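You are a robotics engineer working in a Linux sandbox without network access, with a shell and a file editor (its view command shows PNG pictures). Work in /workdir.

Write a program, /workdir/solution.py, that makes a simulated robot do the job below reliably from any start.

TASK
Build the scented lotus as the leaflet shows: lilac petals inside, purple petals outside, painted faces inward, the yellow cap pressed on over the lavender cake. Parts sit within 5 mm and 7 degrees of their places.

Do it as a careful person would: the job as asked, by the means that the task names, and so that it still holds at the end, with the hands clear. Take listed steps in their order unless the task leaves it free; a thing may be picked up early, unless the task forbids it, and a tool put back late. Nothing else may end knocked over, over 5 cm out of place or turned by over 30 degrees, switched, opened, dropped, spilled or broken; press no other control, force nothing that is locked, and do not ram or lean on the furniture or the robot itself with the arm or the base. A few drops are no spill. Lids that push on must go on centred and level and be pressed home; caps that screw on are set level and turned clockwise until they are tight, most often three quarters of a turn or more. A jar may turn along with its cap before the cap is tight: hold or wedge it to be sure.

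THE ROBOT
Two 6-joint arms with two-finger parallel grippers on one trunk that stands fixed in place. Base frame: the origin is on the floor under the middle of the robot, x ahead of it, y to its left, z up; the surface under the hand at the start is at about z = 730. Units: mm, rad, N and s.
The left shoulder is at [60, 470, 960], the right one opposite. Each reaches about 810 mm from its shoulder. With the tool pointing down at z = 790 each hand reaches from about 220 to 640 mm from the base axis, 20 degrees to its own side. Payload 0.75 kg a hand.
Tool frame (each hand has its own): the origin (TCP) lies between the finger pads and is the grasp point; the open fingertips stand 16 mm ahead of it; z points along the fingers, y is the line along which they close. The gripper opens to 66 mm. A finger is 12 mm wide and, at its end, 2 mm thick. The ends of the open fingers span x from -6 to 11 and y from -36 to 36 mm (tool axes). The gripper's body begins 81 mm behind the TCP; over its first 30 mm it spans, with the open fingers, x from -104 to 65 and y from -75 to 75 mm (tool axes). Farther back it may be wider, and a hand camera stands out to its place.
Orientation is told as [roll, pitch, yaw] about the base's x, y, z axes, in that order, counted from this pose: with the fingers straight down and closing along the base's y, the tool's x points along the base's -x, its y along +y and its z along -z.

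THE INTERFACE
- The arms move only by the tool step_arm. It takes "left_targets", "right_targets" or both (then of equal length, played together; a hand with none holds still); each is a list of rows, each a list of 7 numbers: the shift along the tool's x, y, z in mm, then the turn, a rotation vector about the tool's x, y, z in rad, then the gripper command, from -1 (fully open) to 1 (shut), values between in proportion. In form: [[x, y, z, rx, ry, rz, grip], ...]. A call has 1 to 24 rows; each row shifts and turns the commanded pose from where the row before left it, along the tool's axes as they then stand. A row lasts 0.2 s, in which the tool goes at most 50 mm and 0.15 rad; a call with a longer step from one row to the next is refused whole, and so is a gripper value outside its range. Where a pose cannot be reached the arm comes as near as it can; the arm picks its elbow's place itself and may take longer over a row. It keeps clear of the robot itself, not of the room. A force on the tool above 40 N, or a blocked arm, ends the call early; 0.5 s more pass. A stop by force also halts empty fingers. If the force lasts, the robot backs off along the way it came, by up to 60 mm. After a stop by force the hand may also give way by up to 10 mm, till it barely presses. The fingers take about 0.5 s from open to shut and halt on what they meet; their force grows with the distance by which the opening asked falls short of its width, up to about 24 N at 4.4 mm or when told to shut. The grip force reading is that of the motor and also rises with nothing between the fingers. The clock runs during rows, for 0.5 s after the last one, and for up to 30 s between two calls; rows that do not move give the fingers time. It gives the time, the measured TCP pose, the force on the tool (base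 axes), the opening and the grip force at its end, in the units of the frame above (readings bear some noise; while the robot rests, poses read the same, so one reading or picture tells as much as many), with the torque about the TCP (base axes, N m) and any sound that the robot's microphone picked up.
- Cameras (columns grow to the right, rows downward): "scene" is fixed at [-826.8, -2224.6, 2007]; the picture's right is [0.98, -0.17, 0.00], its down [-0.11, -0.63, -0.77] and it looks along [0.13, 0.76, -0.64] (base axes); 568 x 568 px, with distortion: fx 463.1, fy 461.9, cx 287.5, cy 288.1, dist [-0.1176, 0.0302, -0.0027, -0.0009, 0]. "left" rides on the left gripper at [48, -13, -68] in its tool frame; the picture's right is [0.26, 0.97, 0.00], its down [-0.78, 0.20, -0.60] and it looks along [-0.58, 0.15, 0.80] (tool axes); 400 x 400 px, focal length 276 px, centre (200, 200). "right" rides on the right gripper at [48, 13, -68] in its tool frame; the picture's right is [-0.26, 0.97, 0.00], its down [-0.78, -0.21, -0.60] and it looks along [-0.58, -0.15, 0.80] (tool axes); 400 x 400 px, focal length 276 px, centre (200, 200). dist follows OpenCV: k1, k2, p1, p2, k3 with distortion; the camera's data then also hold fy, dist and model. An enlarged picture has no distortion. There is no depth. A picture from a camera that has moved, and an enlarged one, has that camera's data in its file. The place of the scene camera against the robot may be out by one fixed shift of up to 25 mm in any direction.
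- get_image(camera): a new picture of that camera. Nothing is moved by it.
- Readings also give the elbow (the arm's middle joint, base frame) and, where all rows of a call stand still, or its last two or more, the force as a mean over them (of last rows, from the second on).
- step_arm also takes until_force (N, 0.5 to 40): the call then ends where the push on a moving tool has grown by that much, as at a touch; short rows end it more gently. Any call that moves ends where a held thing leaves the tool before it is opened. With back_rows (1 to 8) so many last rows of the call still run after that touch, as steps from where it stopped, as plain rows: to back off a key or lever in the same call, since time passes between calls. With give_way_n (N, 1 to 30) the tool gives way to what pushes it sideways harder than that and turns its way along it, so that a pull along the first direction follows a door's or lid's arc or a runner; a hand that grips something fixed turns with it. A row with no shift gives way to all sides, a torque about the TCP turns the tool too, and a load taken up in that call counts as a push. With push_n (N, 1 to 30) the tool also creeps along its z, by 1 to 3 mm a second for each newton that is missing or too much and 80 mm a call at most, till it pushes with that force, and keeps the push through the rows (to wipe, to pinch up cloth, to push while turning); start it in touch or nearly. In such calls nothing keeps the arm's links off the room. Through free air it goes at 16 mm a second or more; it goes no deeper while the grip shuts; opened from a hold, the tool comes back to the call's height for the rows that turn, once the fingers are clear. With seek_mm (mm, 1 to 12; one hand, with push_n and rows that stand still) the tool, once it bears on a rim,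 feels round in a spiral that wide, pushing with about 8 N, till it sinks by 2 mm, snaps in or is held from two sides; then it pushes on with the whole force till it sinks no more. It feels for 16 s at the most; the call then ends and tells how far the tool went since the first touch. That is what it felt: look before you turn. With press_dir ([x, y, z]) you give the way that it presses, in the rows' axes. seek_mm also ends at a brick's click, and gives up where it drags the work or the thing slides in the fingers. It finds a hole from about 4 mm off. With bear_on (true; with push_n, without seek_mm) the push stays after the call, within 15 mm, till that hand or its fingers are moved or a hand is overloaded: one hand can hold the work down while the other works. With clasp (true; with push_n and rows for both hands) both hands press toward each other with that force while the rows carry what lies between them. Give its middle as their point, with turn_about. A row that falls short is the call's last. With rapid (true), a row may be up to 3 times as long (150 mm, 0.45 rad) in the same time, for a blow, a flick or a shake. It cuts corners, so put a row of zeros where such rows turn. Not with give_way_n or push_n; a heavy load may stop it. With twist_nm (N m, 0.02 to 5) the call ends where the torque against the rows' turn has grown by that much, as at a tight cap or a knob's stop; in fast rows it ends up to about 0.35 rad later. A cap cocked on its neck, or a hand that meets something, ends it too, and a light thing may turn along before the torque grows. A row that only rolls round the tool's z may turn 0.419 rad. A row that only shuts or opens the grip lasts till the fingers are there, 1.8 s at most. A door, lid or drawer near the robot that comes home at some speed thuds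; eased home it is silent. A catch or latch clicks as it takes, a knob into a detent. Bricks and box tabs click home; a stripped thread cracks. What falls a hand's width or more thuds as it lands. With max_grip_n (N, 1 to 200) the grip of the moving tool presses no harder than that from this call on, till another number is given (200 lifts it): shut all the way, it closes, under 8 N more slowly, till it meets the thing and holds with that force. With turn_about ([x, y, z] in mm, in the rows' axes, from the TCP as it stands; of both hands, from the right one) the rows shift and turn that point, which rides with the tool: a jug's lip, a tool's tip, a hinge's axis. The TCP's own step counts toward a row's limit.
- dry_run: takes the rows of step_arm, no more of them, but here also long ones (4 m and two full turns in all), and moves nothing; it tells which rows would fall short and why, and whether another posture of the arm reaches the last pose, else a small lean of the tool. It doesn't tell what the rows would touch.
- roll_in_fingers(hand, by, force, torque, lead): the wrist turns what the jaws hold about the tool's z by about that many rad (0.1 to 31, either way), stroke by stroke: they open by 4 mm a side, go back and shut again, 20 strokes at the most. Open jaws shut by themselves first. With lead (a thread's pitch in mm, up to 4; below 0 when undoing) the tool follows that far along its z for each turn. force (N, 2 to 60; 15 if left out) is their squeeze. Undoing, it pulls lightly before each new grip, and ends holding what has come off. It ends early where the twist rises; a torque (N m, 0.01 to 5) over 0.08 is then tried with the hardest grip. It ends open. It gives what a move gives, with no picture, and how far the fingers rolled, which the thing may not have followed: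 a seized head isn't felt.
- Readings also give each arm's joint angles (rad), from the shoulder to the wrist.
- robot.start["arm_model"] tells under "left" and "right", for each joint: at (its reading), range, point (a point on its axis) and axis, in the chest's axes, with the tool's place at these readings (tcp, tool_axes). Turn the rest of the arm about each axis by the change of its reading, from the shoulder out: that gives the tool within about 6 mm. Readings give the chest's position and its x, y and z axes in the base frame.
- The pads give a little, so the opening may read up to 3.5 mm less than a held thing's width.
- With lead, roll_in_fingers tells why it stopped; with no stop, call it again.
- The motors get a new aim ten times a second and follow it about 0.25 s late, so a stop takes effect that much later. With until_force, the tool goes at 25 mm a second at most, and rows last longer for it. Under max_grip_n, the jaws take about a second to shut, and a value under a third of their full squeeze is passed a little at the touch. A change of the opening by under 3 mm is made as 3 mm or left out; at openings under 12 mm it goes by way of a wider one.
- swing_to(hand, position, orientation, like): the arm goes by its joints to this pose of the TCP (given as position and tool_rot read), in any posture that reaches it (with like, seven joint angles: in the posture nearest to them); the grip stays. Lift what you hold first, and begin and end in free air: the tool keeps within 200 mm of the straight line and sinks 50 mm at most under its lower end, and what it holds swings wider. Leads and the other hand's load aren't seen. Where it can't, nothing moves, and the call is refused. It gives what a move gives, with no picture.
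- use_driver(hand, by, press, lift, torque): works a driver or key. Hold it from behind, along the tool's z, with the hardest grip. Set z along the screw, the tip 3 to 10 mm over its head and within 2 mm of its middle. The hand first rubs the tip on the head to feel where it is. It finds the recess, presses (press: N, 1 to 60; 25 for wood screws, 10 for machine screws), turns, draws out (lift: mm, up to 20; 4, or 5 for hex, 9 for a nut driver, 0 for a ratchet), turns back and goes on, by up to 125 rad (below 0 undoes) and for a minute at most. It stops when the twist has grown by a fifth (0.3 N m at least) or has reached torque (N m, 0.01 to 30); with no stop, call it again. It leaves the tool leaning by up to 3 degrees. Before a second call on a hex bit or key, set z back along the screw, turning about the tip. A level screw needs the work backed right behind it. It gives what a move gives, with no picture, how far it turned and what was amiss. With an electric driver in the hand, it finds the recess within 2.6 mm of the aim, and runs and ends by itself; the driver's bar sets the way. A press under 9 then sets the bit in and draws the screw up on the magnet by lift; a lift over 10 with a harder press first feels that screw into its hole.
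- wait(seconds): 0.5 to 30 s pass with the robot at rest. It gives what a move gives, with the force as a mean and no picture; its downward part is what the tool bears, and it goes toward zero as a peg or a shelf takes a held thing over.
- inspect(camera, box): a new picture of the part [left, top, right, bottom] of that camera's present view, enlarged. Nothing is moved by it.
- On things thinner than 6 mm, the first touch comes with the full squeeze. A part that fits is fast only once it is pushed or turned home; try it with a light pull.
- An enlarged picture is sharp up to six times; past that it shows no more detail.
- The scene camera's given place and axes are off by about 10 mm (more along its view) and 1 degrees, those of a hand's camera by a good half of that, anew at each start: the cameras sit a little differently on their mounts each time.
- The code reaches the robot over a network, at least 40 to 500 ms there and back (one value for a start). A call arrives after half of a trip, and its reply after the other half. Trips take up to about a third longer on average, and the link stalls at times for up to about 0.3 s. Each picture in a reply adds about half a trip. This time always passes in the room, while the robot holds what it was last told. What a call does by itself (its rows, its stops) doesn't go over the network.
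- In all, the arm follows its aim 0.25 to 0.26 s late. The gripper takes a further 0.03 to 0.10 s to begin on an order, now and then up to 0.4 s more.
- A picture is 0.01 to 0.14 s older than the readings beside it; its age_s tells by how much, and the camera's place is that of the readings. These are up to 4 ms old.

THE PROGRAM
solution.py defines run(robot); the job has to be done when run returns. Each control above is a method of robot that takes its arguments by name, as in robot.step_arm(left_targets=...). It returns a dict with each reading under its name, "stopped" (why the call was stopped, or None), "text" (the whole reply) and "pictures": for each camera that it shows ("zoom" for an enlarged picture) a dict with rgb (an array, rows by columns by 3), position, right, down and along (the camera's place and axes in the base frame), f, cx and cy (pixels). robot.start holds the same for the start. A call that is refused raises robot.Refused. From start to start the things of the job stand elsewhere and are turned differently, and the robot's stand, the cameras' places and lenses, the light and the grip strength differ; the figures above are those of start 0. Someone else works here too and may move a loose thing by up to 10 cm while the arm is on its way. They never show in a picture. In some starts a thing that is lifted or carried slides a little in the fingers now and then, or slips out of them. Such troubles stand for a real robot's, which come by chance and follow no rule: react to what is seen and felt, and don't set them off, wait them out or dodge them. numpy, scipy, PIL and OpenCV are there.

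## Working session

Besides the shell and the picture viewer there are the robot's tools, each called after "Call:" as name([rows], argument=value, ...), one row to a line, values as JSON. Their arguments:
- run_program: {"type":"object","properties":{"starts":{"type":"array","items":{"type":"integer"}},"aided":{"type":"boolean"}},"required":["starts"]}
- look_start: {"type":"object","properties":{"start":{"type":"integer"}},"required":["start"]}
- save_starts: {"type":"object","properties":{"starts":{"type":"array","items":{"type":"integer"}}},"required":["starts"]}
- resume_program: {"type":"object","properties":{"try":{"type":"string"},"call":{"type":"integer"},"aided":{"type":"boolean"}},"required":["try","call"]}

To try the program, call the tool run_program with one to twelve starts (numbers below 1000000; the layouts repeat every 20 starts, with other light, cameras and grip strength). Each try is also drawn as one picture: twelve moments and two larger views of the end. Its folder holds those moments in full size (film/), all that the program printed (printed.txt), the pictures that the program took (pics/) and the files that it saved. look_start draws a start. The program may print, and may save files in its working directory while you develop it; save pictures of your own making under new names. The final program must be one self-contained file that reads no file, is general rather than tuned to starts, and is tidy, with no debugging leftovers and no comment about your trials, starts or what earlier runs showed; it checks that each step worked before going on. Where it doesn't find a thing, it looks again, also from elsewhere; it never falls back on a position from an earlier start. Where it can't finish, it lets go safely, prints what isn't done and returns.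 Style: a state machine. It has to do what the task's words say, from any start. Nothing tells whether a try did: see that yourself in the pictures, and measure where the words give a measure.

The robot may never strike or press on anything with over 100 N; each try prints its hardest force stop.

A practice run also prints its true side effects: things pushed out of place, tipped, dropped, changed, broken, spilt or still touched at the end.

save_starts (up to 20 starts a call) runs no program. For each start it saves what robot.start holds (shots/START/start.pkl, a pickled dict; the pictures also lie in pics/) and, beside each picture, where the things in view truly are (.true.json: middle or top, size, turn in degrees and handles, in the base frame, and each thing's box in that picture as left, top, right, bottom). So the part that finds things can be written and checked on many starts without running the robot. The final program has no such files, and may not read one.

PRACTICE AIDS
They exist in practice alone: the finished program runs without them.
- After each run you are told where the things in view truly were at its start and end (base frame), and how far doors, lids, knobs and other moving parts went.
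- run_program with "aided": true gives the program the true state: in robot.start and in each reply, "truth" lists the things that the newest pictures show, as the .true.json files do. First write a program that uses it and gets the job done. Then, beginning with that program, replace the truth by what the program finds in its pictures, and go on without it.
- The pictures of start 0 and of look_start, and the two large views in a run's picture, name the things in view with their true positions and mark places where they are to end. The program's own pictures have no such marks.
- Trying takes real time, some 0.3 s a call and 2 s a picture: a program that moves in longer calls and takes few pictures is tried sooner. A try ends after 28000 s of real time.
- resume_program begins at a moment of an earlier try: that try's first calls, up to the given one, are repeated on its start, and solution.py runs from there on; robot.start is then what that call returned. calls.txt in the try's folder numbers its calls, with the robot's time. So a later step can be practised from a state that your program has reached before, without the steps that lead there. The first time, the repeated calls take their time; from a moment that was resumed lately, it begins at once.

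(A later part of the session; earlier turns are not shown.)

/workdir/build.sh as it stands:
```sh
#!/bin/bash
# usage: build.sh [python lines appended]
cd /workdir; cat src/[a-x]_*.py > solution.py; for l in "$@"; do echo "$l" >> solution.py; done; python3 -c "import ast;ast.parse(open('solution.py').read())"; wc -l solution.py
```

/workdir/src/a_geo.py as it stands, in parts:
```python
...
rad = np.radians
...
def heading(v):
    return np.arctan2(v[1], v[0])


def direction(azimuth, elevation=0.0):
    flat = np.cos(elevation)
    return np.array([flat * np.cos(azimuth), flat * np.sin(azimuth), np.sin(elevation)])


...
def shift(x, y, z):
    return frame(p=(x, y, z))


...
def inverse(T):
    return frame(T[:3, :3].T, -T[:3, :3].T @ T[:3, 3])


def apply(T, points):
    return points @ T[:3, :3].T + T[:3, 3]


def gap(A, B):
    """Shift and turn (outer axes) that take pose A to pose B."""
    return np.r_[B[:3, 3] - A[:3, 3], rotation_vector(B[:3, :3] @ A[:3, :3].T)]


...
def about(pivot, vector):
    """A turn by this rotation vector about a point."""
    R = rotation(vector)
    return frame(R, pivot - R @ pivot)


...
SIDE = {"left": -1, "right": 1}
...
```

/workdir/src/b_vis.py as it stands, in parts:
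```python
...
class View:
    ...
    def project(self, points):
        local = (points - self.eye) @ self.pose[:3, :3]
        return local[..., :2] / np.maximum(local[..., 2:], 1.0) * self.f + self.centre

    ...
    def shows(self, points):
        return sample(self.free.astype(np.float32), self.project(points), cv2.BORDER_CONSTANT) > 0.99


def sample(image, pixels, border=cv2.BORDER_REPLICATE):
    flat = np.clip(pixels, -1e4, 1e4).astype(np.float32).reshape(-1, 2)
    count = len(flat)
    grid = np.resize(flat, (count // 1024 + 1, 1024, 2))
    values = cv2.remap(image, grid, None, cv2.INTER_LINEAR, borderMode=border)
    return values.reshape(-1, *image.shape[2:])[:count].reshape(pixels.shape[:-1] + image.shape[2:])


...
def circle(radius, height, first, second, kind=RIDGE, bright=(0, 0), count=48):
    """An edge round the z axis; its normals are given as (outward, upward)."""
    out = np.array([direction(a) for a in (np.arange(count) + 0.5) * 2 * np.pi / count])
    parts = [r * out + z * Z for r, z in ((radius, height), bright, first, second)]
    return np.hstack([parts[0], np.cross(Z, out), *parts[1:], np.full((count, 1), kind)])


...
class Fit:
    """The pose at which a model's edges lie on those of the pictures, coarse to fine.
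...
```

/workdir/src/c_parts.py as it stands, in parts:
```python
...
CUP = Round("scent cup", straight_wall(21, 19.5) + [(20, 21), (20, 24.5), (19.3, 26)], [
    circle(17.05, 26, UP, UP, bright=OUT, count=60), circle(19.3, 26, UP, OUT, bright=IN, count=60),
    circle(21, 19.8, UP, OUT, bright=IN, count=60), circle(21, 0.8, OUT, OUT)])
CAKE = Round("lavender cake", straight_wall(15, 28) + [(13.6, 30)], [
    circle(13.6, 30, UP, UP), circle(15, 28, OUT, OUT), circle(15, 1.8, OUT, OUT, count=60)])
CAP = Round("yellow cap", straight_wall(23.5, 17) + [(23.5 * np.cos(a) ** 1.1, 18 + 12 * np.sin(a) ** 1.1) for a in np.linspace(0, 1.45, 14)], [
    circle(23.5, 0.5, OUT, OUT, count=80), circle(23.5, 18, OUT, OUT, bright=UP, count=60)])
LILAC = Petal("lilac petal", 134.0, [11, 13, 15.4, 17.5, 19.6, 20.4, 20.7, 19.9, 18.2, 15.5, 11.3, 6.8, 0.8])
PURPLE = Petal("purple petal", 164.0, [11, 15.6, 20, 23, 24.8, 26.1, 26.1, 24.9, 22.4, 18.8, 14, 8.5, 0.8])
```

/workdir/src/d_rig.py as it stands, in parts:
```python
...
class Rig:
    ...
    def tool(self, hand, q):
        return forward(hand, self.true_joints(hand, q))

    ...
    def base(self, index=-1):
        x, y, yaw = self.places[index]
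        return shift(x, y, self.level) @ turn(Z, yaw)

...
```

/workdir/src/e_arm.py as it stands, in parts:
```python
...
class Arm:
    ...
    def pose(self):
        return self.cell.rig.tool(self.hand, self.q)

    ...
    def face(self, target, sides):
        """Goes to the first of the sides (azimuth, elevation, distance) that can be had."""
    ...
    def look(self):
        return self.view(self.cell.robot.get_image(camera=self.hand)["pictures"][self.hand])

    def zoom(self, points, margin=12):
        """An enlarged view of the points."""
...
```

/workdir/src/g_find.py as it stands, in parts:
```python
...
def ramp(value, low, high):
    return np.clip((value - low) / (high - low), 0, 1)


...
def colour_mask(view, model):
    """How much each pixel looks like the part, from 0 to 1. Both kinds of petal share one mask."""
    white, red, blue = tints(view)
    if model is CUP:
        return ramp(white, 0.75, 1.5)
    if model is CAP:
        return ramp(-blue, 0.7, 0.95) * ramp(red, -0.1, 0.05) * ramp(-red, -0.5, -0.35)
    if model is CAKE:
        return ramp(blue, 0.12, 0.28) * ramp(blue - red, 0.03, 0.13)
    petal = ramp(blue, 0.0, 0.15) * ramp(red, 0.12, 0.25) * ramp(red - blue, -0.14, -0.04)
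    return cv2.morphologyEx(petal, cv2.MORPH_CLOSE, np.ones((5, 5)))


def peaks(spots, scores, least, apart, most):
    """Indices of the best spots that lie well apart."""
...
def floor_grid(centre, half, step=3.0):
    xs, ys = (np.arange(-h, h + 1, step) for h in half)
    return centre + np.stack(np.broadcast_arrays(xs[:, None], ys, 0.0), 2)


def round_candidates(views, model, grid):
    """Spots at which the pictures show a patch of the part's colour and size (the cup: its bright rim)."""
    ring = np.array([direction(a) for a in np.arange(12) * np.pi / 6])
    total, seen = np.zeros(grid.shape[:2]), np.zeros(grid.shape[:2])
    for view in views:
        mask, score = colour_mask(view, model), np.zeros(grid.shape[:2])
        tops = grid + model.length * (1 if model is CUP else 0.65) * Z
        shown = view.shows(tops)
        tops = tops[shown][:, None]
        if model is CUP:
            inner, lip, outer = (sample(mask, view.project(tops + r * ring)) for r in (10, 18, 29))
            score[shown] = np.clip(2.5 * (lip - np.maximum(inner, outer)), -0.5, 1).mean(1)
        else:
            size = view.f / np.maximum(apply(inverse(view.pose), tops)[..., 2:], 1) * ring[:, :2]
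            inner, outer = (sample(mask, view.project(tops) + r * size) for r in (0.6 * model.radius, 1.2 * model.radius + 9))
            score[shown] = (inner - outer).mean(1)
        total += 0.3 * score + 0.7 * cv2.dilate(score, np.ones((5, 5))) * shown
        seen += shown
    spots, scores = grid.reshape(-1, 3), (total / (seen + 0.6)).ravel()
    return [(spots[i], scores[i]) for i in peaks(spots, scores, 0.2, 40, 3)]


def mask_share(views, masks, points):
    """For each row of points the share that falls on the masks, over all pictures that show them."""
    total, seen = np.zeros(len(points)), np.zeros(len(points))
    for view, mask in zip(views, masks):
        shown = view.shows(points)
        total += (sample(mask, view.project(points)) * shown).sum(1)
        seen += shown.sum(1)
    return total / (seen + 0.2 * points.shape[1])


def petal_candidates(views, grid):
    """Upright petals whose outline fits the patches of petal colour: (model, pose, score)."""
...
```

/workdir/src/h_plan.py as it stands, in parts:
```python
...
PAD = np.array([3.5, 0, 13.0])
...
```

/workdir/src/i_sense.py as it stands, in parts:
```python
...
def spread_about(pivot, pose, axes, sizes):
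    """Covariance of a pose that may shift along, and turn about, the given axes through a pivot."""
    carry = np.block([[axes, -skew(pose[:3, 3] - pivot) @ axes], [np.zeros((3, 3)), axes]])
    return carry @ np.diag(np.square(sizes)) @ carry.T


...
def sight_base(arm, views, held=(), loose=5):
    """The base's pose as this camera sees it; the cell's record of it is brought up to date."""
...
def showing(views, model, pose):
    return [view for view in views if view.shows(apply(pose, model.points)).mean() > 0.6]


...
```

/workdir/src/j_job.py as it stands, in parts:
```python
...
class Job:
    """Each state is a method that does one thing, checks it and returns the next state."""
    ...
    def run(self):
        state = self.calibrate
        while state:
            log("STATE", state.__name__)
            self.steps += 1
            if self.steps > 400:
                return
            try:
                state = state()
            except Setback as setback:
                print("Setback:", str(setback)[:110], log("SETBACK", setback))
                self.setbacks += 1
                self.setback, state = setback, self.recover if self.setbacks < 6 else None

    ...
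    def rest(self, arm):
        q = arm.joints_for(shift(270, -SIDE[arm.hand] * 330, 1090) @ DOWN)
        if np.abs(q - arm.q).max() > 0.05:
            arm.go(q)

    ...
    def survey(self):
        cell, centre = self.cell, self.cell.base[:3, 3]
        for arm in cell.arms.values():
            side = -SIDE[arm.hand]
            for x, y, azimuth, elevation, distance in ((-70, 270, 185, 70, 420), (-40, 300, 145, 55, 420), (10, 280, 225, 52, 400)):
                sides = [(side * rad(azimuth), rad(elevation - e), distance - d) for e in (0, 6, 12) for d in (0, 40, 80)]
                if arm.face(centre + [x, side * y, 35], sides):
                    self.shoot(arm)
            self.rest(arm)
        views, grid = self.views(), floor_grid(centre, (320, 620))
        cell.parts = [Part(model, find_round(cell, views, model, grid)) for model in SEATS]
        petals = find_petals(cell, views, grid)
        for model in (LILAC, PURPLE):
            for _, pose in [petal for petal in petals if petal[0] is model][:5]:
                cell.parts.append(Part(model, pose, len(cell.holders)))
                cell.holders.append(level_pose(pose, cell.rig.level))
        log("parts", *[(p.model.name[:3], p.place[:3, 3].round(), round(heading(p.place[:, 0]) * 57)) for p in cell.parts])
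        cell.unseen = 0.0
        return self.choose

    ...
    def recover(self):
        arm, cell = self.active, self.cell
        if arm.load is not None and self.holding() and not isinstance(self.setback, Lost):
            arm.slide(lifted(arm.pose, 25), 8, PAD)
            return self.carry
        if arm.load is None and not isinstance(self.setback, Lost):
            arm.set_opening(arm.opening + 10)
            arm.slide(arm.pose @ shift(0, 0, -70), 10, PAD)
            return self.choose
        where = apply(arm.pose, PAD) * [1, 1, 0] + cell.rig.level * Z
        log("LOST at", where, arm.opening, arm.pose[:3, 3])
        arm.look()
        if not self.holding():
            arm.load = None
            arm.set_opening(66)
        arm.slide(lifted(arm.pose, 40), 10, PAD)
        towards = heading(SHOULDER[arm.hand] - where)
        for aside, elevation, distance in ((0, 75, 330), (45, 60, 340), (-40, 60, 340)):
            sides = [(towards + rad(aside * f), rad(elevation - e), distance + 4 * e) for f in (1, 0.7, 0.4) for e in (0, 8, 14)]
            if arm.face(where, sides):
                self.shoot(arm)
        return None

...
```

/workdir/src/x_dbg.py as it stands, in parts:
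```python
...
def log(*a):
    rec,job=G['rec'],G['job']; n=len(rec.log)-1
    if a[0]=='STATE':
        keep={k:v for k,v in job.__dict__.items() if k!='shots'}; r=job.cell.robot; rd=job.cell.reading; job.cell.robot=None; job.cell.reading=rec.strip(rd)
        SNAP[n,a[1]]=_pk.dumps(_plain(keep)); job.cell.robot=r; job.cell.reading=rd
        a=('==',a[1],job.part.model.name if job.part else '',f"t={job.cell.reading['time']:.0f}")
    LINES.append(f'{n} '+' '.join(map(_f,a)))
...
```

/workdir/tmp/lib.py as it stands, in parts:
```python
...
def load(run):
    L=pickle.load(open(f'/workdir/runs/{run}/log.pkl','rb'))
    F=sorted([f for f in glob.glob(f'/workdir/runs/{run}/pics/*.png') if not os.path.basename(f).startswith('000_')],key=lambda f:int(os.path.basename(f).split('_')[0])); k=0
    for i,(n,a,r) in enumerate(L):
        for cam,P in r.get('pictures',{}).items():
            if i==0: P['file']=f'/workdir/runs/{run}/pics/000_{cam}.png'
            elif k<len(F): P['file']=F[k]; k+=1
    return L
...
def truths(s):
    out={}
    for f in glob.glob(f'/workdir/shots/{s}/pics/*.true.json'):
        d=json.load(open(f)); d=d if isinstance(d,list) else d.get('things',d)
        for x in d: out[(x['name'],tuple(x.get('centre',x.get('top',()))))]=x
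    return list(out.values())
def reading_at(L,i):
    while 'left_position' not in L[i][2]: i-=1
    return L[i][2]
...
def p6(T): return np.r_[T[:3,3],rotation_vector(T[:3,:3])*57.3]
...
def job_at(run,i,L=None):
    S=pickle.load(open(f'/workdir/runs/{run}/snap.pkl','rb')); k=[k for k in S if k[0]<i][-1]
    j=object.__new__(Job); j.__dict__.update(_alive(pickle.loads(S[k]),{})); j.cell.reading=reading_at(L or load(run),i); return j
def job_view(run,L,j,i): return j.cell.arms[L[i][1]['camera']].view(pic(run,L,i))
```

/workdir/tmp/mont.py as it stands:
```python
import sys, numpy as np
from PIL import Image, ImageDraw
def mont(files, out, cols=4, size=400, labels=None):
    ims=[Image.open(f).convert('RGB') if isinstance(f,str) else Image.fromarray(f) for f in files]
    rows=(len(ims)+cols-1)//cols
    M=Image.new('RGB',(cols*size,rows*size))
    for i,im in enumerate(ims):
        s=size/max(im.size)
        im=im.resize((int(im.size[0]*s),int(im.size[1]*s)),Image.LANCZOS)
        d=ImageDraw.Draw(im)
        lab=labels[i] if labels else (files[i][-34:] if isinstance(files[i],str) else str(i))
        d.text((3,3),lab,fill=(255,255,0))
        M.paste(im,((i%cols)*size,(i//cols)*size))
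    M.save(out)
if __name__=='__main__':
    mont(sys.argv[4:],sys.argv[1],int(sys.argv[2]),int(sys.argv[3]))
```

View /workdir/tmp/m.png

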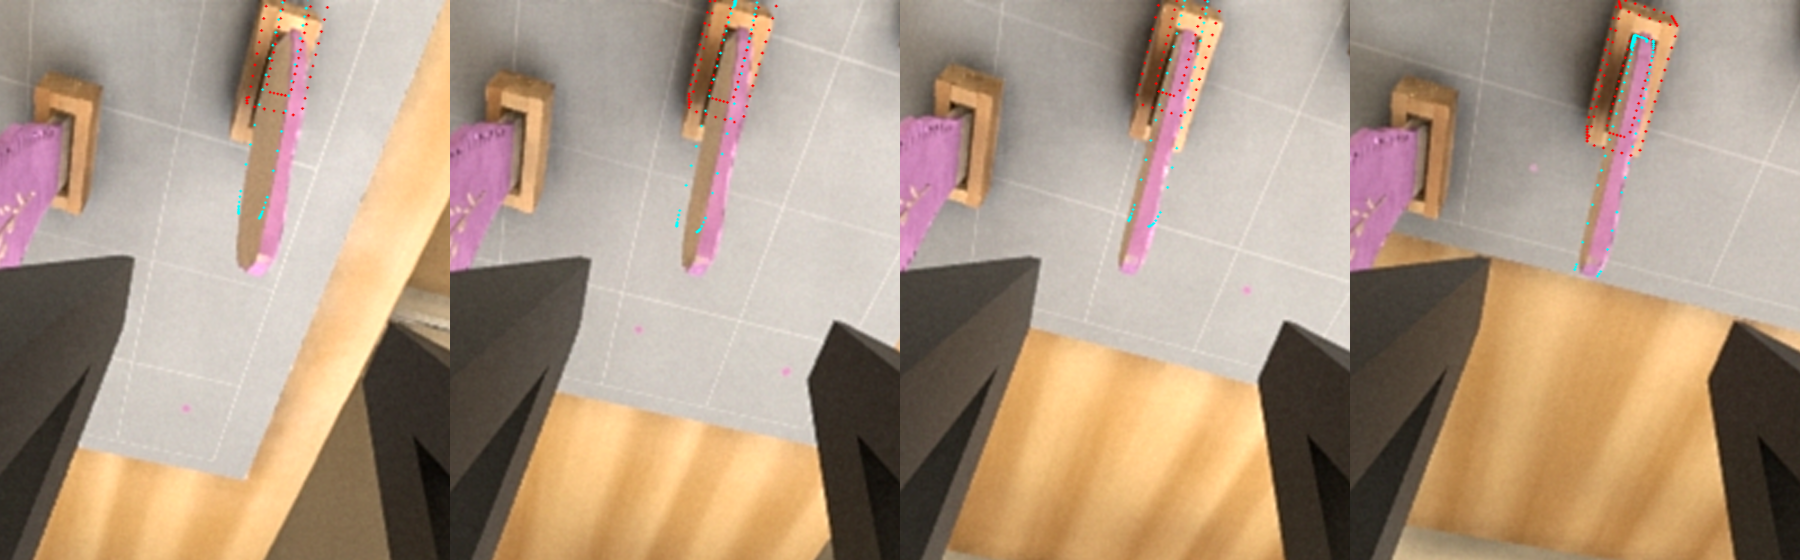

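```bash
cd /workdir && python3 - <<'E'
s=open('src/j_job.py').read()
s=s.replace('''        log("parts", *[(p.model.name[:3], p.place[:3, 3].round(), round(heading(p.place[:, 0]) * 57)) for p in cell.parts])''','''        log("parts", *[(p.model.name[:3], p.place[:3, 3].round(), round(heading(p.place[:, 0]) * 57)) for p in cell.parts if p.place is not None])''')
s=s.replace("self.setback, state = setback,","self.lost, state = isinstance(setback, Lost),").replace("not isinstance(self.setback, Lost)","not self.lost")
open('src/j_job.py','w').write(s)
E
cat > tmp/extra.py <<'E'
def choose(self):
    cell=self.cell
    for model,arm in ((LILAC,cell.arms['left']),(PURPLE,cell.arms['right'])):
        ps=sorted([p for p in cell.parts if p.model is model],key=lambda p:p.place[0,3])
        for p in ps[2:3]+ps[4:5]:
            c=apply(p.place,model.length*.55*Z)
            if arm.face(c,[(rad(180+a),rad(e),d) for e in (25,32,40) for a in (0,20*SIDE[arm.hand],-20*SIDE[arm.hand]) for d in (200,230,260)]):
                log('pet',model.name,p.place[:3,3]); log('STATE','shot'); arm.look(); arm.zoom(apply(p.place,model.points),6)
                for lo,hi in ((0,45),(35,80)): arm.zoom(apply(p.place,model.points[lo:hi]),6)
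        self.rest(arm)
Job.choose=choose
E
./build.sh "$(cat tmp/extra.py)"
```

```text
1867 solution.py
```

Call:
run_program(starts=[104], aided=true)

```text
start 104: the program ran to its end; ended at 113 s after 63 calls; force stops 0; side effects: none; picture: runs/020_start104/film.png
truly, at the start (base frame, mm): scent cup middle [394.0, 392.0, 752.0], turned -175.0 degrees; lavender cake middle [509.0, 197.0, 754.0], turned 170.0 degrees; lilac petal middle [308.0, 255.0, 810.0], turned -90.0 degrees; lilac petal middle [368.0, 292.0, 810.0], turned -90.0 degrees; lilac petal middle [428.0, 329.0, 810.0], turned -90.0 degrees; lilac petal middle [488.0, 366.0, 810.0], turned -90.0 degrees; lilac petal middle [548.0, 403.0, 810.0], turned -90.0 degrees; purple petal middle [301.0, -195.0, 825.0], turned -90.0 degrees; purple petal middle [361.0, -232.0, 825.0], turned -90.0 degrees; purple petal middle [421.0, -269.0, 825.0], turned -90.0 degrees; purple petal middle [481.0, -306.0, 825.0], turned -90.0 degrees; purple petal middle [541.0, -343.0, 825.0], turned -90.0 degrees; flower heart cap middle [460.0, -181.0, 754.0], turned -175.0 degrees; lotus base middle [465.0, 30.0, 764.0], turned -90.0 degrees; grey craft board middle [430.0, 30.0, 744.0], turned -90.0 degrees; scented lotus leaflet middle [761.0, 49.0, 863.0], turned -78.0 degrees
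truly, at the end (base frame, mm): lilac petal middle [308.0, 255.0, 810.0], turned -90.0 degrees; lilac petal middle [368.0, 292.0, 810.0], turned -90.0 degrees; lilac petal middle [428.0, 329.0, 810.0], turned -90.0 degrees; lilac petal middle [488.0, 366.0, 810.0], turned -90.0 degrees; lilac petal middle [548.0, 403.0, 810.0], turned -90.0 degrees; purple petal middle [301.0, -195.0, 825.0], turned -90.0 degrees; purple petal middle [361.0, -232.0, 825.0], turned -90.0 degrees; purple petal middle [421.0, -269.0, 825.0], turned -90.0 degrees; purple petal middle [481.0, -306.0, 825.0], turned -90.0 degrees; purple petal middle [541.0, -343.0, 825.0], turned -90.0 degrees; flower heart cap middle [460.0, -181.0, 754.0], turned -175.0 degrees
last: 58 == shot  t=108 built 0
```

```bash
cd /workdir && tail -9 runs/020_start104/trace.txt; cat > tmp/t.py <<'E'
exec(open('tmp/lib.py').read())
run='020_start104'; L=load(run); S=pickle.load(open(f'runs/{run}/snap.pkl','rb')); ims=[]
for n in [k[0] for k in S if k[1]=='shot']:
    j=job_at(run,n+1,L); c=j.cell
    vs=[job_view(run,L,j,n+k) for k in (1,2,3,4)]
    best=None
    for p in c.parts[3:]:
        u=vs[1].project(apply(p.place,p.model.length*.55*Z))
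        d=np.linalg.norm(u-200)+abs(np.linalg.norm(p.place[:3,3]-vs[1].eye)-250)*.3
        if best is None or d<best[0]: best=(d,p)
    p=best[1]
    f=Fit(vs[:2],p.model,p.place,[8,8,2,.05,.08,.05],[4,3,2,1.5,1],None,3); f=Fit(vs,p.model,f.pose,[3,3,2,.05,.05,.03],[1,.7,.5],None,3)
    print(n,p.model.name,f.match,p6(f.pose))
    zz,yy=np.mgrid[175:-5:-.2,-32:32:.2]; P=apply(f.pose,np.dstack([0*yy-2,yy,zz]))
    im=np.zeros(P.shape,np.float32)
    for v in vs[1:]:
        m=v.shows(P); im[m]=sample(v.rgb,v.project(P))[m]
    im=np.clip(im*1.3,0,255).astype(np.uint8)
    for z,w in zip(p.model.heights,p.model.widths):
        for k in (-1,1): cv2.circle(im,(int((k*w+32)*5),int((175-z)*5)),2,(255,0,0),-1)
    ims.append(im)
cv2.imwrite('tmp/m.png',np.hstack(ims)[...,::-1])
E
python3 tmp/t.py
```

```text
40 == choose  t=80
42 pet lilac petal [424.8 324.3 740.9]
42 == shot  t=90
47 pet lilac petal [549.9 397.  739.7]
47 == shot  t=95
53 pet purple petal [ 421.6 -272.   744.2]
53 == shot  t=105
58 pet purple petal [ 532.3 -347.   743.3]
58 == shot  t=108
42 lilac petal 0.6544765018490976 [433.53 325.74 741.64   0.09  -1.7   -1.85]
47 lilac petal 0.6863807674858642 [552.72 397.88 742.95   0.2   -5.19   0.78]
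53 purple petal 0.6404095632827715 [ 422.44 -270.45  746.82    0.34  -10.4     0.2 ]
58 purple petal 0.6010715382427801 [ 537.56 -343.58  744.05    0.66   -4.76   -3.35]
```

View /workdir/tmp/m.png

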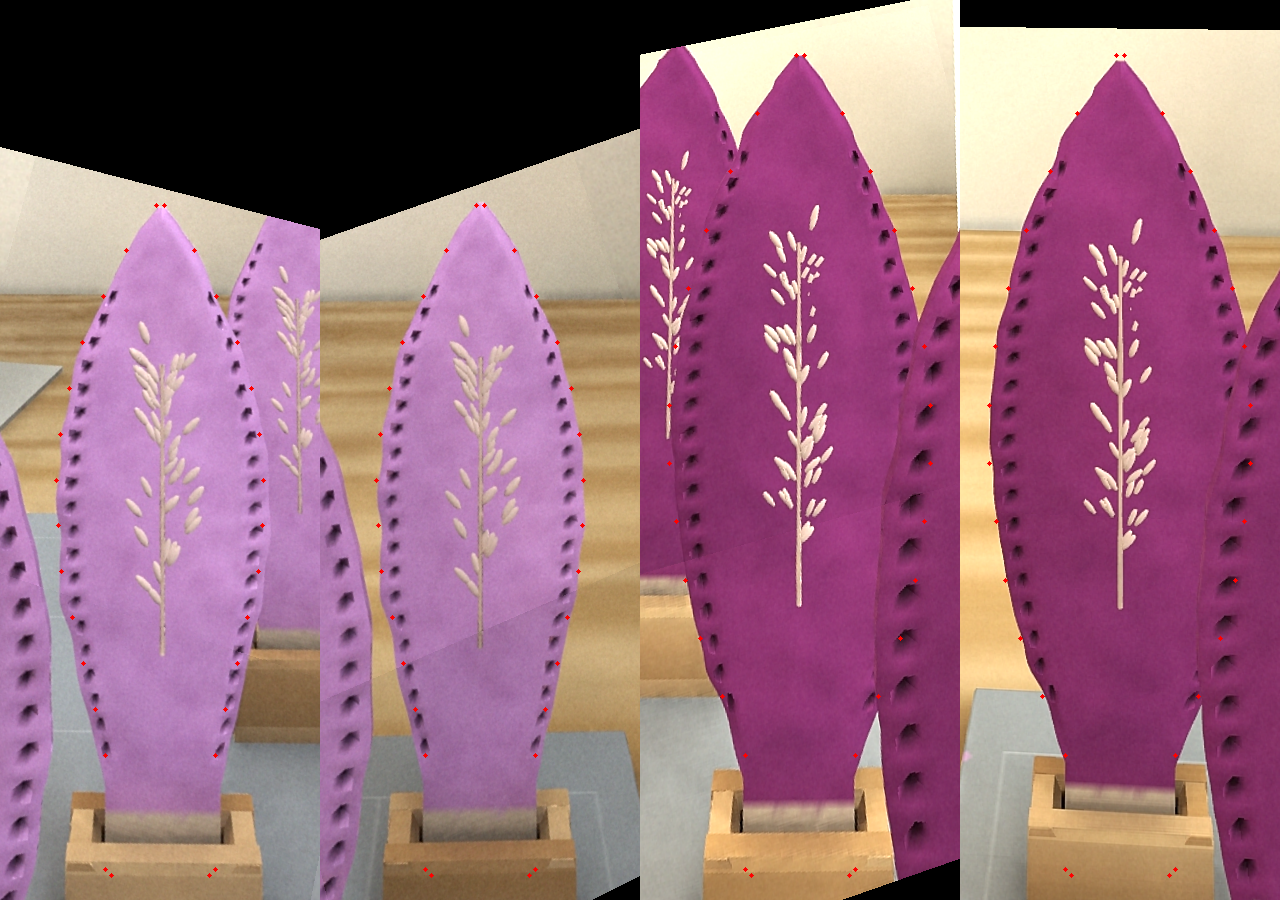

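```bash
cd /workdir && cat > tmp/t.py <<'E'
exec(open('tmp/lib.py').read())
def true_held(j,L,n,views):
    T=L[n][2]['truth']; b=[t for t in T if 'base' in t['name']][0]
    guess=apply(j.arm.pose@j.held,j.part.model.length/2*Z)
    t=min([t for t in T if j.part.model.name in t['name']],key=lambda t:np.linalg.norm(t['centre']-guess))
    seen=sight_base(j.arm,views)
    c=np.array(t['centre'])-b['centre']+25*Z+seen[:3,3]
    return apply(inverse(j.arm.pose),c),t['tilt']
for run in ['019_start108','019_start104','019_start110']:
    L=load(run); S=pickle.load(open(f'runs/{run}/snap.pkl','rb')); K=list(S)
    firsts=[b[0] for a,b in zip(K,K[1:]) if a[1]=='carry'][3:]
    for n in firsts[:3]+firsts[5:7]:
        j=job_at(run,n+1,L); vs=[job_view(run,L,j,n+k) for k in (1,2)]; m=j.part.model; tool=j.arm.pose
        c,tilt=true_held(j,L,n+1,vs)
        out=[]
        for dx,slip,tw in product((0,-7,7,-14),(0,-7,7),(0,-.12,.12,-.25)):
            guess=tool@shift(dx,0,slip)@about(PAD,tw*Y)@j.held
            spread=spread_about(apply(tool,PAD),guess,tool[:3,:3],[3,.6,3,.04,.06,.02])
            f=Fit(vs[:1],m,guess,spread,[2,1.5,1,.7],contrast=4); f=Fit(vs,m,f.pose,spread,[1,.7,.5,.3,.3],contrast=4)
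            h=inverse(tool)@f.pose
            out.append((f.match,f.count,*(apply(h,m.length/2*Z)-c)[[0,2]],gap(j.held,h)[4]*57))
        out=np.array(sorted(out,reverse=True))
        print(run[-3:],n,m.name[:3],'prior err',(apply(j.held,m.length/2*Z)-c)[[0,2]],'|',*[f'{o[0]:.2f}/{o[1]:.0f} x{o[2]:+.0f} z{o[3]:+.0f} t{o[4]:+.0f} |' for o in out[[0,1,2,4,7,11]]])
E
python3 tmp/t.py
```

```text
108 115 lil prior err [12.04 -2.56] | 0.76/190 x-1 z+5 t-2 | 0.75/190 x-1 z+6 t-2 | 0.75/191 x-0 z+3 t-2 | 0.75/193 x-1 z+4 t-2 | 0.75/188 x+1 z+0 t-2 | 0.72/179 x+1 z-4 t-2 |
108 160 lil prior err [9.76 0.01] | 0.72/206 x+1 z+4 t-2 | 0.71/209 x-1 z+8 t-0 | 0.71/209 x-1 z+8 t-0 | 0.71/198 x+0 z+2 t+0 | 0.69/190 x+1 z-3 t+0 | 0.64/166 x-7 z-2 t+8 |
108 203 lil prior err [ 9.78 -1.  ] | 0.73/209 x-1 z+8 t-0 | 0.73/207 x-1 z+7 t-0 | 0.73/209 x-1 z+8 t-0 | 0.71/200 x-0 z+2 t-0 | 0.70/196 x-1 z+1 t+0 | 0.69/194 x+4 z+4 t-5 |
108 312 pur prior err [ 0.14 -0.1 ] | 0.78/232 x+2 z-6 t-1 | 0.77/234 x+2 z-7 t-1 | 0.77/237 x+2 z-4 t-1 | 0.75/247 x-1 z+7 t+0 | 0.66/228 x+6 z-4 t-5 | 0.61/216 x+4 z+3 t-9 |
108 351 pur prior err [ 1.5  -4.31] | 0.72/243 x+1 z-3 t-0 | 0.72/243 x+1 z-3 t-0 | 0.72/248 x+0 z+1 t-0 | 0.72/242 x+1 z-7 t-0 | 0.72/240 x+1 z-6 t-0 | 0.61/216 x+3 z+3 t-7 |
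104 118 lil prior err [-0.17  0.16] | 0.76/214 x+5 z-3 t-3 | 0.72/242 x+1 z+2 t-1 | 0.70/248 x-1 z+10 t-0 | 0.69/220 x+7 z-8 t-5 | 0.65/174 x+6 z-2 t-11 | 0.61/217 x+6 z-3 t-1 |
104 161 lil prior err [ 1.59 -0.89] | 0.73/241 x+1 z+2 t-1 | 0.72/250 x-1 z+10 t-0 | 0.72/250 x-1 z+10 t-0 | 0.71/214 x+8 z-11 t-5 | 0.62/211 x-8 z-7 t+10 | 0.60/235 x-8 z+5 t+8 |
104 202 lil prior err [ 1.08 -4.4 ] | 0.71/236 x+3 z-5 t-1 | 0.71/214 x+8 z-7 t-6 | 0.71/242 x+2 z-1 t-1 | 0.69/247 x-0 z+7 t-0 | 0.62/209 x+3 z+2 t-10 | 0.60/249 x+7 z-13 t+2 |
104 308 pur prior err [-2.62 -0.34] | 0.71/203 x-3 z-5 t+1 | 0.70/204 x-3 z-3 t+1 | 0.70/208 x-3 z+4 t+0 | 0.65/207 x-6 z+14 t-2 | 0.63/181 x+5 z-10 t-4 | 0.61/251 x-9 z+11 t+8 |
104 347 pur prior err [0.42 0.5 ] | 0.69/237 x-3 z+6 t+1 | 0.69/229 x-3 z-3 t+1 | 0.68/233 x-3 z-2 t+1 | 0.67/175 x-9 z+11 t-17 | 0.66/193 x+3 z-5 t-7 | 0.65/234 x+1 z-8 t+4 |
110 119 lil prior err [ 0.01 -0.91] | 0.72/219 x+8 z-4 t-8 | 0.72/218 x+8 z-10 t-7 | 0.70/259 x-3 z+8 t+0 | 0.70/260 x-3 z+9 t+0 | 0.68/247 x-1 z-4 t+0 | 0.66/217 x+2 z+4 t-12 |
110 158 lil prior err [ 0.02 -0.97] | 0.73/198 x+11 z-3 t-10 | 0.72/219 x+8 z-4 t-8 | 0.72/219 x+8 z-10 t-7 | 0.70/249 x-2 z+2 t+1 | 0.70/243 x-1 z-4 t+1 | 0.68/212 x+2 z+5 t-12 |
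110 197 lil prior err [-0.88 -0.13] | 0.73/218 x+9 z-9 t-7 | 0.73/221 x+9 z-7 t-7 | 0.71/215 x+9 z-0 t-9 | 0.68/259 x-3 z+5 t+1 | 0.68/212 x+2 z+5 t-12 | 0.67/215 x+2 z+2 t-11 |
110 310 pur prior err [-0.65  0.85] | 0.69/251 x-0 z+8 t+2 | 0.69/250 x+0 z+9 t+1 | 0.69/250 x-0 z+7 t+2 | 0.66/242 x+1 z-2 t+2 | 0.63/211 x+8 z-6 t-3 | 0.62/216 x+3 z+2 t-5 |
110 349 pur prior err [ 0.25 -1.06] | 0.68/249 x-1 z+9 t+0 | 0.67/249 x-1 z+8 t+0 | 0.67/240 x+1 z-4 t-0 | 0.66/234 x+1 z-2 t-0 | 0.66/251 x-1 z+9 t+2 | 0.60/215 x+9 z-3 t-6 |
```

```bash
cd /workdir && for s in 102 103 104 107 110 113; do echo $s; grep -B5 "== back_off" runs/019_start$s/trace.txt | grep "lower\|back_off\|offset" | cut -c1-100; done; for s in 107 109 112; do grep "round\|parts\|calib" runs/019_start$s/trace.txt | cut -c1-330; done
```

```text
102
52 offset [-3.4  0.5 24.7] [-0.3  0.9 -0.3]
53 lower 3.60 0.00 [ 3.  -2.4  9.2] [-4.   2.4  5.5] 40.00 None
53 == back_off scent cup t=129
103
92 offset [ 1.9 -2.2 24. ] [-0.8  0.5 -0.2]
93 lower 0 0.00 [3.  2.6 5.4] [1.  0.9 3.9] 46.10 None
93 == back_off yellow cap t=181
104
120 offset [ 0.1 -1.1 34.4] [ 0.4 -0.5 -0.1]
121 lower 13.00 0.00 [-4.7 -1.8 19.9] [ 8.4 -2.8  9.8] 2.70 None
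121 == back_off lilac petal t=230
107
98 offset [ 2.  -0.7 22.5] [-1.6  0.2 -0.2]
99 lower 0 0.00 [ 3.2 -1.6  4.6] [-9.6  3.9  3.7] 45.80 None
99 == back_off yellow cap t=239
110
51 offset [ 1.2  0.5 28.8] [-0.5  2.9  0.2]
52 lower 3.60 0.00 [ 0.7 -1.6  8.9] [-9.  10.8  6.7] 40.00 None
52 == back_off scent cup t=103
199 offset [ 1.8  0.8 35.2] [ 0.9 -0.8  0.3]
200 lower 13.00 0.00 [-5.5  0.5 19.5] [ 9.6 -2.8 10.2] 3.00 None
200 == back_off lilac petal t=375
429 offset [-1.8  0.6 35.6] [ 0.2 -0.   0.8]
430 lower 13.00 0.00 [-5.9  2.3 18.7] [ 7.1 -6.8 16.3] 3.00 None
430 == back_off purple petal t=817
113
237 offset [ 2.1  1.2 36.1] [ 0.4 -0.8 -0.2]
238 lower 13.00 0.00 [-3.6 -0.  17.5] [ 4.1 -1.1  7.3] 2.90 None
238 == back_off lilac petal t=468
0 == calibrate  t=0
5 calib left 0.70 [463.8  85.8 739.2]
10 calib left 0.71 [451.4  62.1 736.6]
14 calib left 0.70 [457.5  79.5 739.2]
19 calib right 0.67 [449.8  75.6 747.5]
23 calib right 0.68 [474.4  73.8 736.8]
27 calib right 0.66 [460.9  84.9 738.8]
42 round scent cup 0.61 0.65 [323.5 436.6 740. ]
42 round lavender cake 0.90 0.64 [589.9 227.4 738.2]
42 round yellow cap 0.74 0.55 [ 550.6 -202.4  740. ]
42 parts (sce [323. 437. 740.] 0) (lav [590. 227. 738.] 0) (yel [ 551. -202.  740.] 0) (lil [550. 462. 740.] 3) (lil [421. 381. 741.] -2) (lil [362. 343. 743.] -2) (lil [301. 307. 742.] -2) (lil [480. 420. 742.] 0) (pur [ 369. -178.  749.] -2) (pur [ 430. -213.  748.] -2) (pur [ 491. -252.  749.] -1) (pur [ 553. -293.  748.] 1)
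0 == calibrate  t=0
5 calib left 0.71 [521.4  44.  737.6]
10 calib left 0.72 [499.3   6.5 736.7]
14 calib left 0.71 [506.7  20.5 740.4]
19 calib right 0.72 [508.5  28.  741.9]
22 calib right 0.73 [516.5  28.9 740.9]
26 calib right 0.71 [512.9  31.  742.3]
41 round scent cup 0.72 0.69 [398.  384.8 739.4]
41 round lavender cake 0.74 0.39 [485.8 453.3 737.7]
41 round yellow cap 0.81 0.79 [ 450.3 -136.1  740.7]
    log("parts", *[(p.model.name[:3], p.place[:3, 3].round(), round(heading(p.place[:, 0]) * 57)) for p in cell.parts])
0 == calibrate  t=0
5 calib left 0.70 [461.8  35.9 735.4]
8 calib left 0.72 [457.1   8.7 745.3]
12 calib left 0.70 [454.   27.9 738.9]
17 calib right 0.74 [458.3  12.  736.2]
20 calib right 0.75 [468.7  33.6 738.6]
23 calib right 0.74 [465.1  38.  742.7]
38 round scent cup 0.28 0.59 [481.2 456.8 733.5]
38 round lavender cake 0.91 0.71 [496.6 233.  738.5]
38 round yellow cap 0.84 0.70 [ 453.  -192.6  739.8]
    log("parts", *[(p.model.name[:3], p.place[:3, 3].round(), round(heading(p.place[:, 0]) * 57)) for p in cell.parts])
```

```bash
cd /workdir && cat > tmp/t.py <<'E'
exec(open('tmp/lib.py').read())
F=[];T=[]
for run,hand in (('019_start107','right'),('019_start109','left'),('019_start112','left')):
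    L=load(run); S=pickle.load(open(f'runs/{run}/snap.pkl','rb')); K=list(S); a=K[1][0]; b=K[2][0] if len(K)>2 else len(L)
    ns=[i for i in range(1,b) if L[i][0]=='get_image' and L[i][1]['camera']==hand]
    ns=([n for n in ns if n<a][:1]+[n for n in ns if n>a]+[ns[0]]*3)[:4]
    F+=[L[n][2]['pictures'][hand]['file'] for n in ns]; T+=[f'{run[-3:]} {n}' for n in ns]
mont(F,'tmp/m.png',4,400,T)
E
python3 tmp/t.py
```

```text
(no output)
```

View /workdir/tmp/m.png

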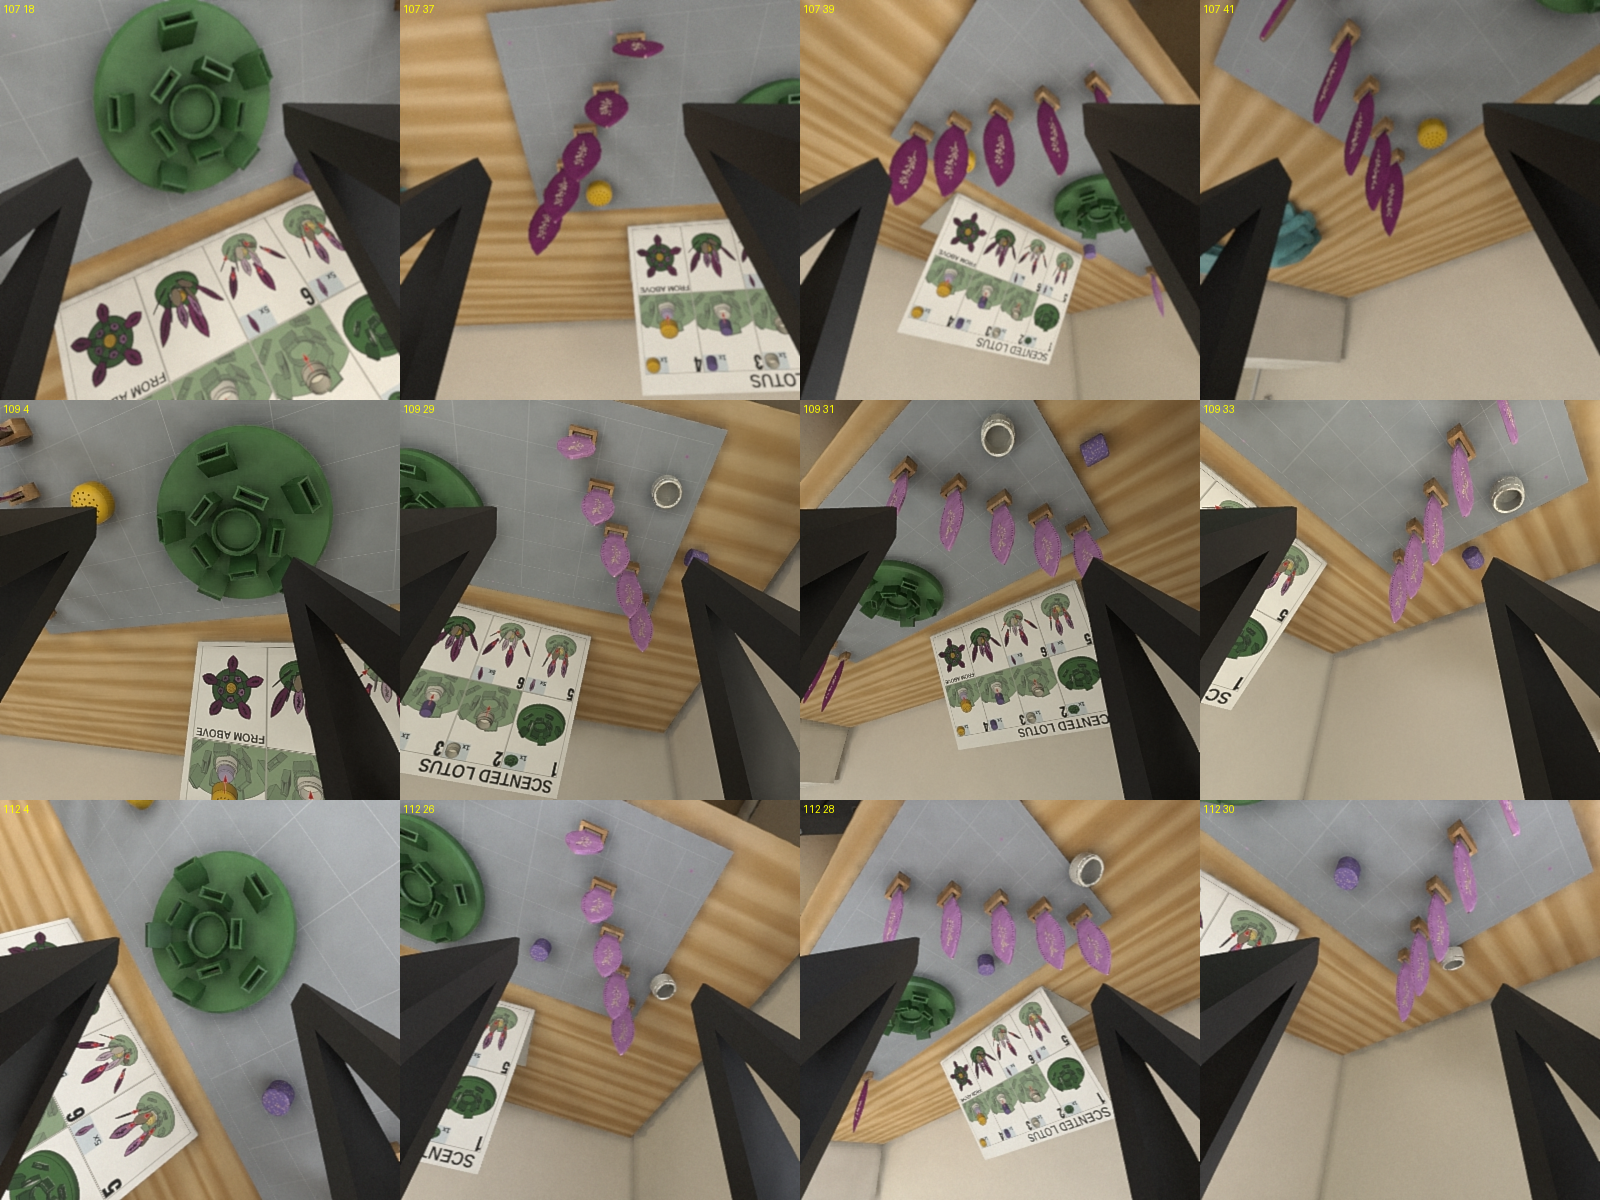

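```bash
cd /workdir && cat > tmp/t.py <<'E'
exec(open('tmp/lib.py').read())
for s in range(20):
    T={t['name']:t for t in truths(s)}
    print(s,[(n[-4:],T[n]['centre'],T[n].get('tilt')) for n in ('scent cup','lavender cake','flower heart cap') if n in T and (T[n].get('tilt') or T[n]['centre'][2]<751)],[n for n in ('scent cup','lavender cake','flower heart cap') if n not in T])
print({t['name'] for s in range(20) for t in truths(s)})
print([t for t in truths(9) if 'cake' in t['name']][:1],[t for t in truths(12) if 'cup' in t['name']][:1])
E
python3 tmp/t.py
```

```text
0 [] []
1 [] []
2 [] []
3 [] []
4 [] []
5 [] []
6 [] []
7 [] []
8 [] []
9 [('cake', [495.0, 474.0, 745.0], 90)] []
10 [] []
11 [] []
12 [(' cup', [485.0, 452.0, 749.0], 19)] []
13 [] []
14 [('cake', [730.0, 375.0, 745.0], 90)] []
15 [] []
16 [] []
17 [] ['scent cup']
18 [] []
19 [] ['lavender cake']
{'lilac petal', 'lotus base', 'scent cup', 'grey craft board', 'scented lotus leaflet', 'flower heart cap', 'lavender cake', 'purple petal'}
[{'name': 'lavender cake', 'centre': [495.0, 474.0, 745.0], 'size': [30.0, 30.0, 30.0], 'yaw': -6.0, 'tilt': 90, 'foot_top_z': [725.0, 765.0], 'box': [270, 119, 304, 150]}] [{'name': 'scent cup', 'centre': [485.0, 452.0, 749.0], 'size': [42.0, 42.0, 26.0], 'yaw': 17.0, 'tilt': 19, 'foot_top_z': [728.0, 769.0], 'box': [255, 185, 288, 218]}]
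```

```bash
cd /workdir && python3 - <<'E'
s=open('src/g_find.py').read()
a=s.index("def round_candidates"); b=s.index("def mask_share")
s=s[:a]+'''def round_candidates(views, model, grid):
    """Points at which the pictures show a patch of the part's colour and size, the likeliest first."""
    ring = np.array([direction(a)[:2] for a in np.arange(12) * np.pi / 6])
    middles = grid + 15 * Z
    total, seen = np.zeros(grid.shape[:2]), np.zeros(grid.shape[:2])
    for view in views:
        mask, score, shown = colour_mask(view, model), np.zeros(grid.shape[:2]), view.shows(middles)
        if model is CUP:
            mask = cv2.morphologyEx(mask, cv2.MORPH_CLOSE, cv2.getStructuringElement(cv2.MORPH_ELLIPSE, (23, 23)))
        size = view.f / np.maximum(apply(inverse(view.pose), middles[shown])[:, None, 2:], 1) * ring
        inner, outer = (sample(mask, view.project(middles[shown])[:, None] + r * size) for r in (0.6 * model.radius, 1.2 * model.radius + 9))
        score[shown] = np.clip((inner - outer) * (2.5 if model is CUP else 1), -1, 1).mean(1)
        total += 0.3 * score + 0.7 * cv2.dilate(score, np.ones((5, 5))) * shown
        seen += shown
    spots, scores = middles.reshape(-1, 3), (total / (seen + 0.6)).ravel()
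    log("round", model.name, *[(spots[i], scores[i]) for i in peaks(spots, scores, 0.15, 40, 3)])
    return [spots[i] for i in peaks(spots, scores, 0.25, 40, 3)]


'''+s[b:]
open('src/g_find.py','w').write(s)
E
cat >> tmp/lib.py <<'E'
def survey_views(run):
    L=load(run); S=pickle.load(open(f'/workdir/runs/{run}/snap.pkl','rb')); K=list(S); b=K[2][0] if len(K)>2 else len(L)-1
    j=job_at(run,K[1][0]+1,L); vs=[]
    for i in range(1,b+1):
        if L[i][0]=='get_image': j.cell.reading=reading_at(L,i); vs.append(job_view(run,L,j,i))
    T={}
    for i in range(b+1):
        for t in L[i][2].get('truth',[]): T[t['name'],tuple(np.round(np.array(t['centre'])/8))]=t
    return j,vs,list(T.values())
E
cat > tmp/t.py <<'E'
exec(open('tmp/lib.py').read())
np.set_printoptions(precision=0)
for run in sorted(glob.glob('runs/019*')):
    run=run[5:]; j,vs,T=survey_views(run); grid=floor_grid(j.cell.base[:3,3],(320,620)); out=[]
    for m,n in ((CUP,'cup'),(CAKE,'cake'),(CAP,'cap')):
        t=[t for t in T if n in t['name']][0]
        def log(*a): out.append(' '.join(f'{np.linalg.norm((p-t["centre"])[:2]):.0f}:{s:.2f}' for p,s in a[2:]))
        round_candidates(vs,m,grid)
    print(run,*out,sep=' | ')
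j,vs,T=survey_views('019_start107'); grid=floor_grid(j.cell.base[:3,3],(320,620))
np.set_printoptions(precision=2)
for m,p,s in petal_candidates(vs,grid):
    if m is PURPLE:
        seen=showing(vs,m,p); f=Fit(seen,m,p,[8,8,2,.06,.06,.3],[5,4,3,2,1.5,1],contrast=3); print(p6(p),round(s,2),len(seen),round(f.match,2),p6(f.pose))
E
python3 tmp/t.py
```

```text
019_start102 | 494:0.66 242:0.66 18:0.59 | 11:0.88 | 7:0.73
019_start103 | 373:0.69 502:0.59 423:0.55 | 2:0.87 | 9:0.87 32:0.15
019_start104 | 302:0.64 5:0.62 636:0.56 | 8:0.92 | 9:0.87
019_start107 | 660:0.64 372:0.62 424:0.57 | 5:0.91 | 8:0.74
019_start108 | 309:0.71 568:0.61 13:0.61 | 10:0.78 | 1:0.69
019_start109 | 342:0.67 549:0.59 8:0.56 | 9:0.81 | 8:0.82
019_start110 | 290:0.65 530:0.62 490:0.58 | 4:0.82 | 1:0.86
019_start111 | 388:0.61 9:0.58 436:0.56 | 7:0.87 | 6:0.88
019_start112 | 277:0.71 12:0.68 635:0.65 | 5:0.91 | 8:0.85
019_start113 | 12:0.71 135:0.71 454:0.56 | 4:0.80 | 4:0.74
[ 424.8  -214.45  743.78    0.      0.      0.  ] 0.8 3 0.55 [ 429.58 -213.08  748.22    0.66   -3.36   -1.93]
[ 484.8  -250.45  743.78    0.      0.      0.  ] 0.75 3 0.54 [ 490.94 -252.42  749.4    -0.77   -4.25   -0.61]
[ 541.8  -286.45  743.78    0.      0.      0.  ] 0.73 3 0.52 [ 553.18 -293.13  748.16   -3.     -5.18    1.19]
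[ 364.8  -175.45  743.78    0.      0.      0.  ] 0.7 3 0.61 [ 369.04 -178.44  748.57   -0.29   -3.11   -1.98]
```

```bash
cd /workdir && python3 - <<'E'
s=open('src/g_find.py').read()
s=s.replace("score[shown] = np.clip((inner - outer) * (2.5 if model is CUP else 1), -1, 1).mean(1)","score[shown] = np.clip(np.sort(inner - outer, 1)[:, 1:5].mean(1) * (2.5 if model is CUP else 1), -0.5, 1)")
s=s.replace("        return ramp(white, 0.75, 1.5)\n","        return ramp(white, 0.75, 1.5) * ramp(-np.abs(red), -0.25, -0.12) * ramp(-np.abs(blue + 0.05), -0.3, -0.15)\n")
open('src/g_find.py','w').write(s)
E
python3 tmp/t.py | head -10
```

```text
019_start102 | 249:0.52 505:0.41 5:0.38 | 8:0.86 | 9:0.68
019_start103 | 373:0.53 7:0.44 74:0.42 | 2:0.89 | 7:0.84
019_start104 | 5:0.48 296:0.41 639:0.30 | 8:0.92 | 9:0.86
019_start107 | 661:0.45 369:0.44 13:0.30 | 5:0.90 | 8:0.71
019_start108 | 306:0.62 13:0.45 568:0.41 | 9:0.69 | 8:0.64
019_start109 | 345:0.61 11:0.38 236:0.35 | 9:0.78 | 8:0.81
019_start110 | 290:0.45 528:0.43 422:0.29 | 4:0.83 | 1:0.85
019_start111 | 441:0.41 18:0.39 253:0.32 | 7:0.87 | 6:0.87
019_start112 | 12:0.59 277:0.57 635:0.45 | 3:0.91 | 8:0.86
019_start113 | 135:0.62 15:0.56 250:0.35 | 4:0.81 | 9:0.62
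```

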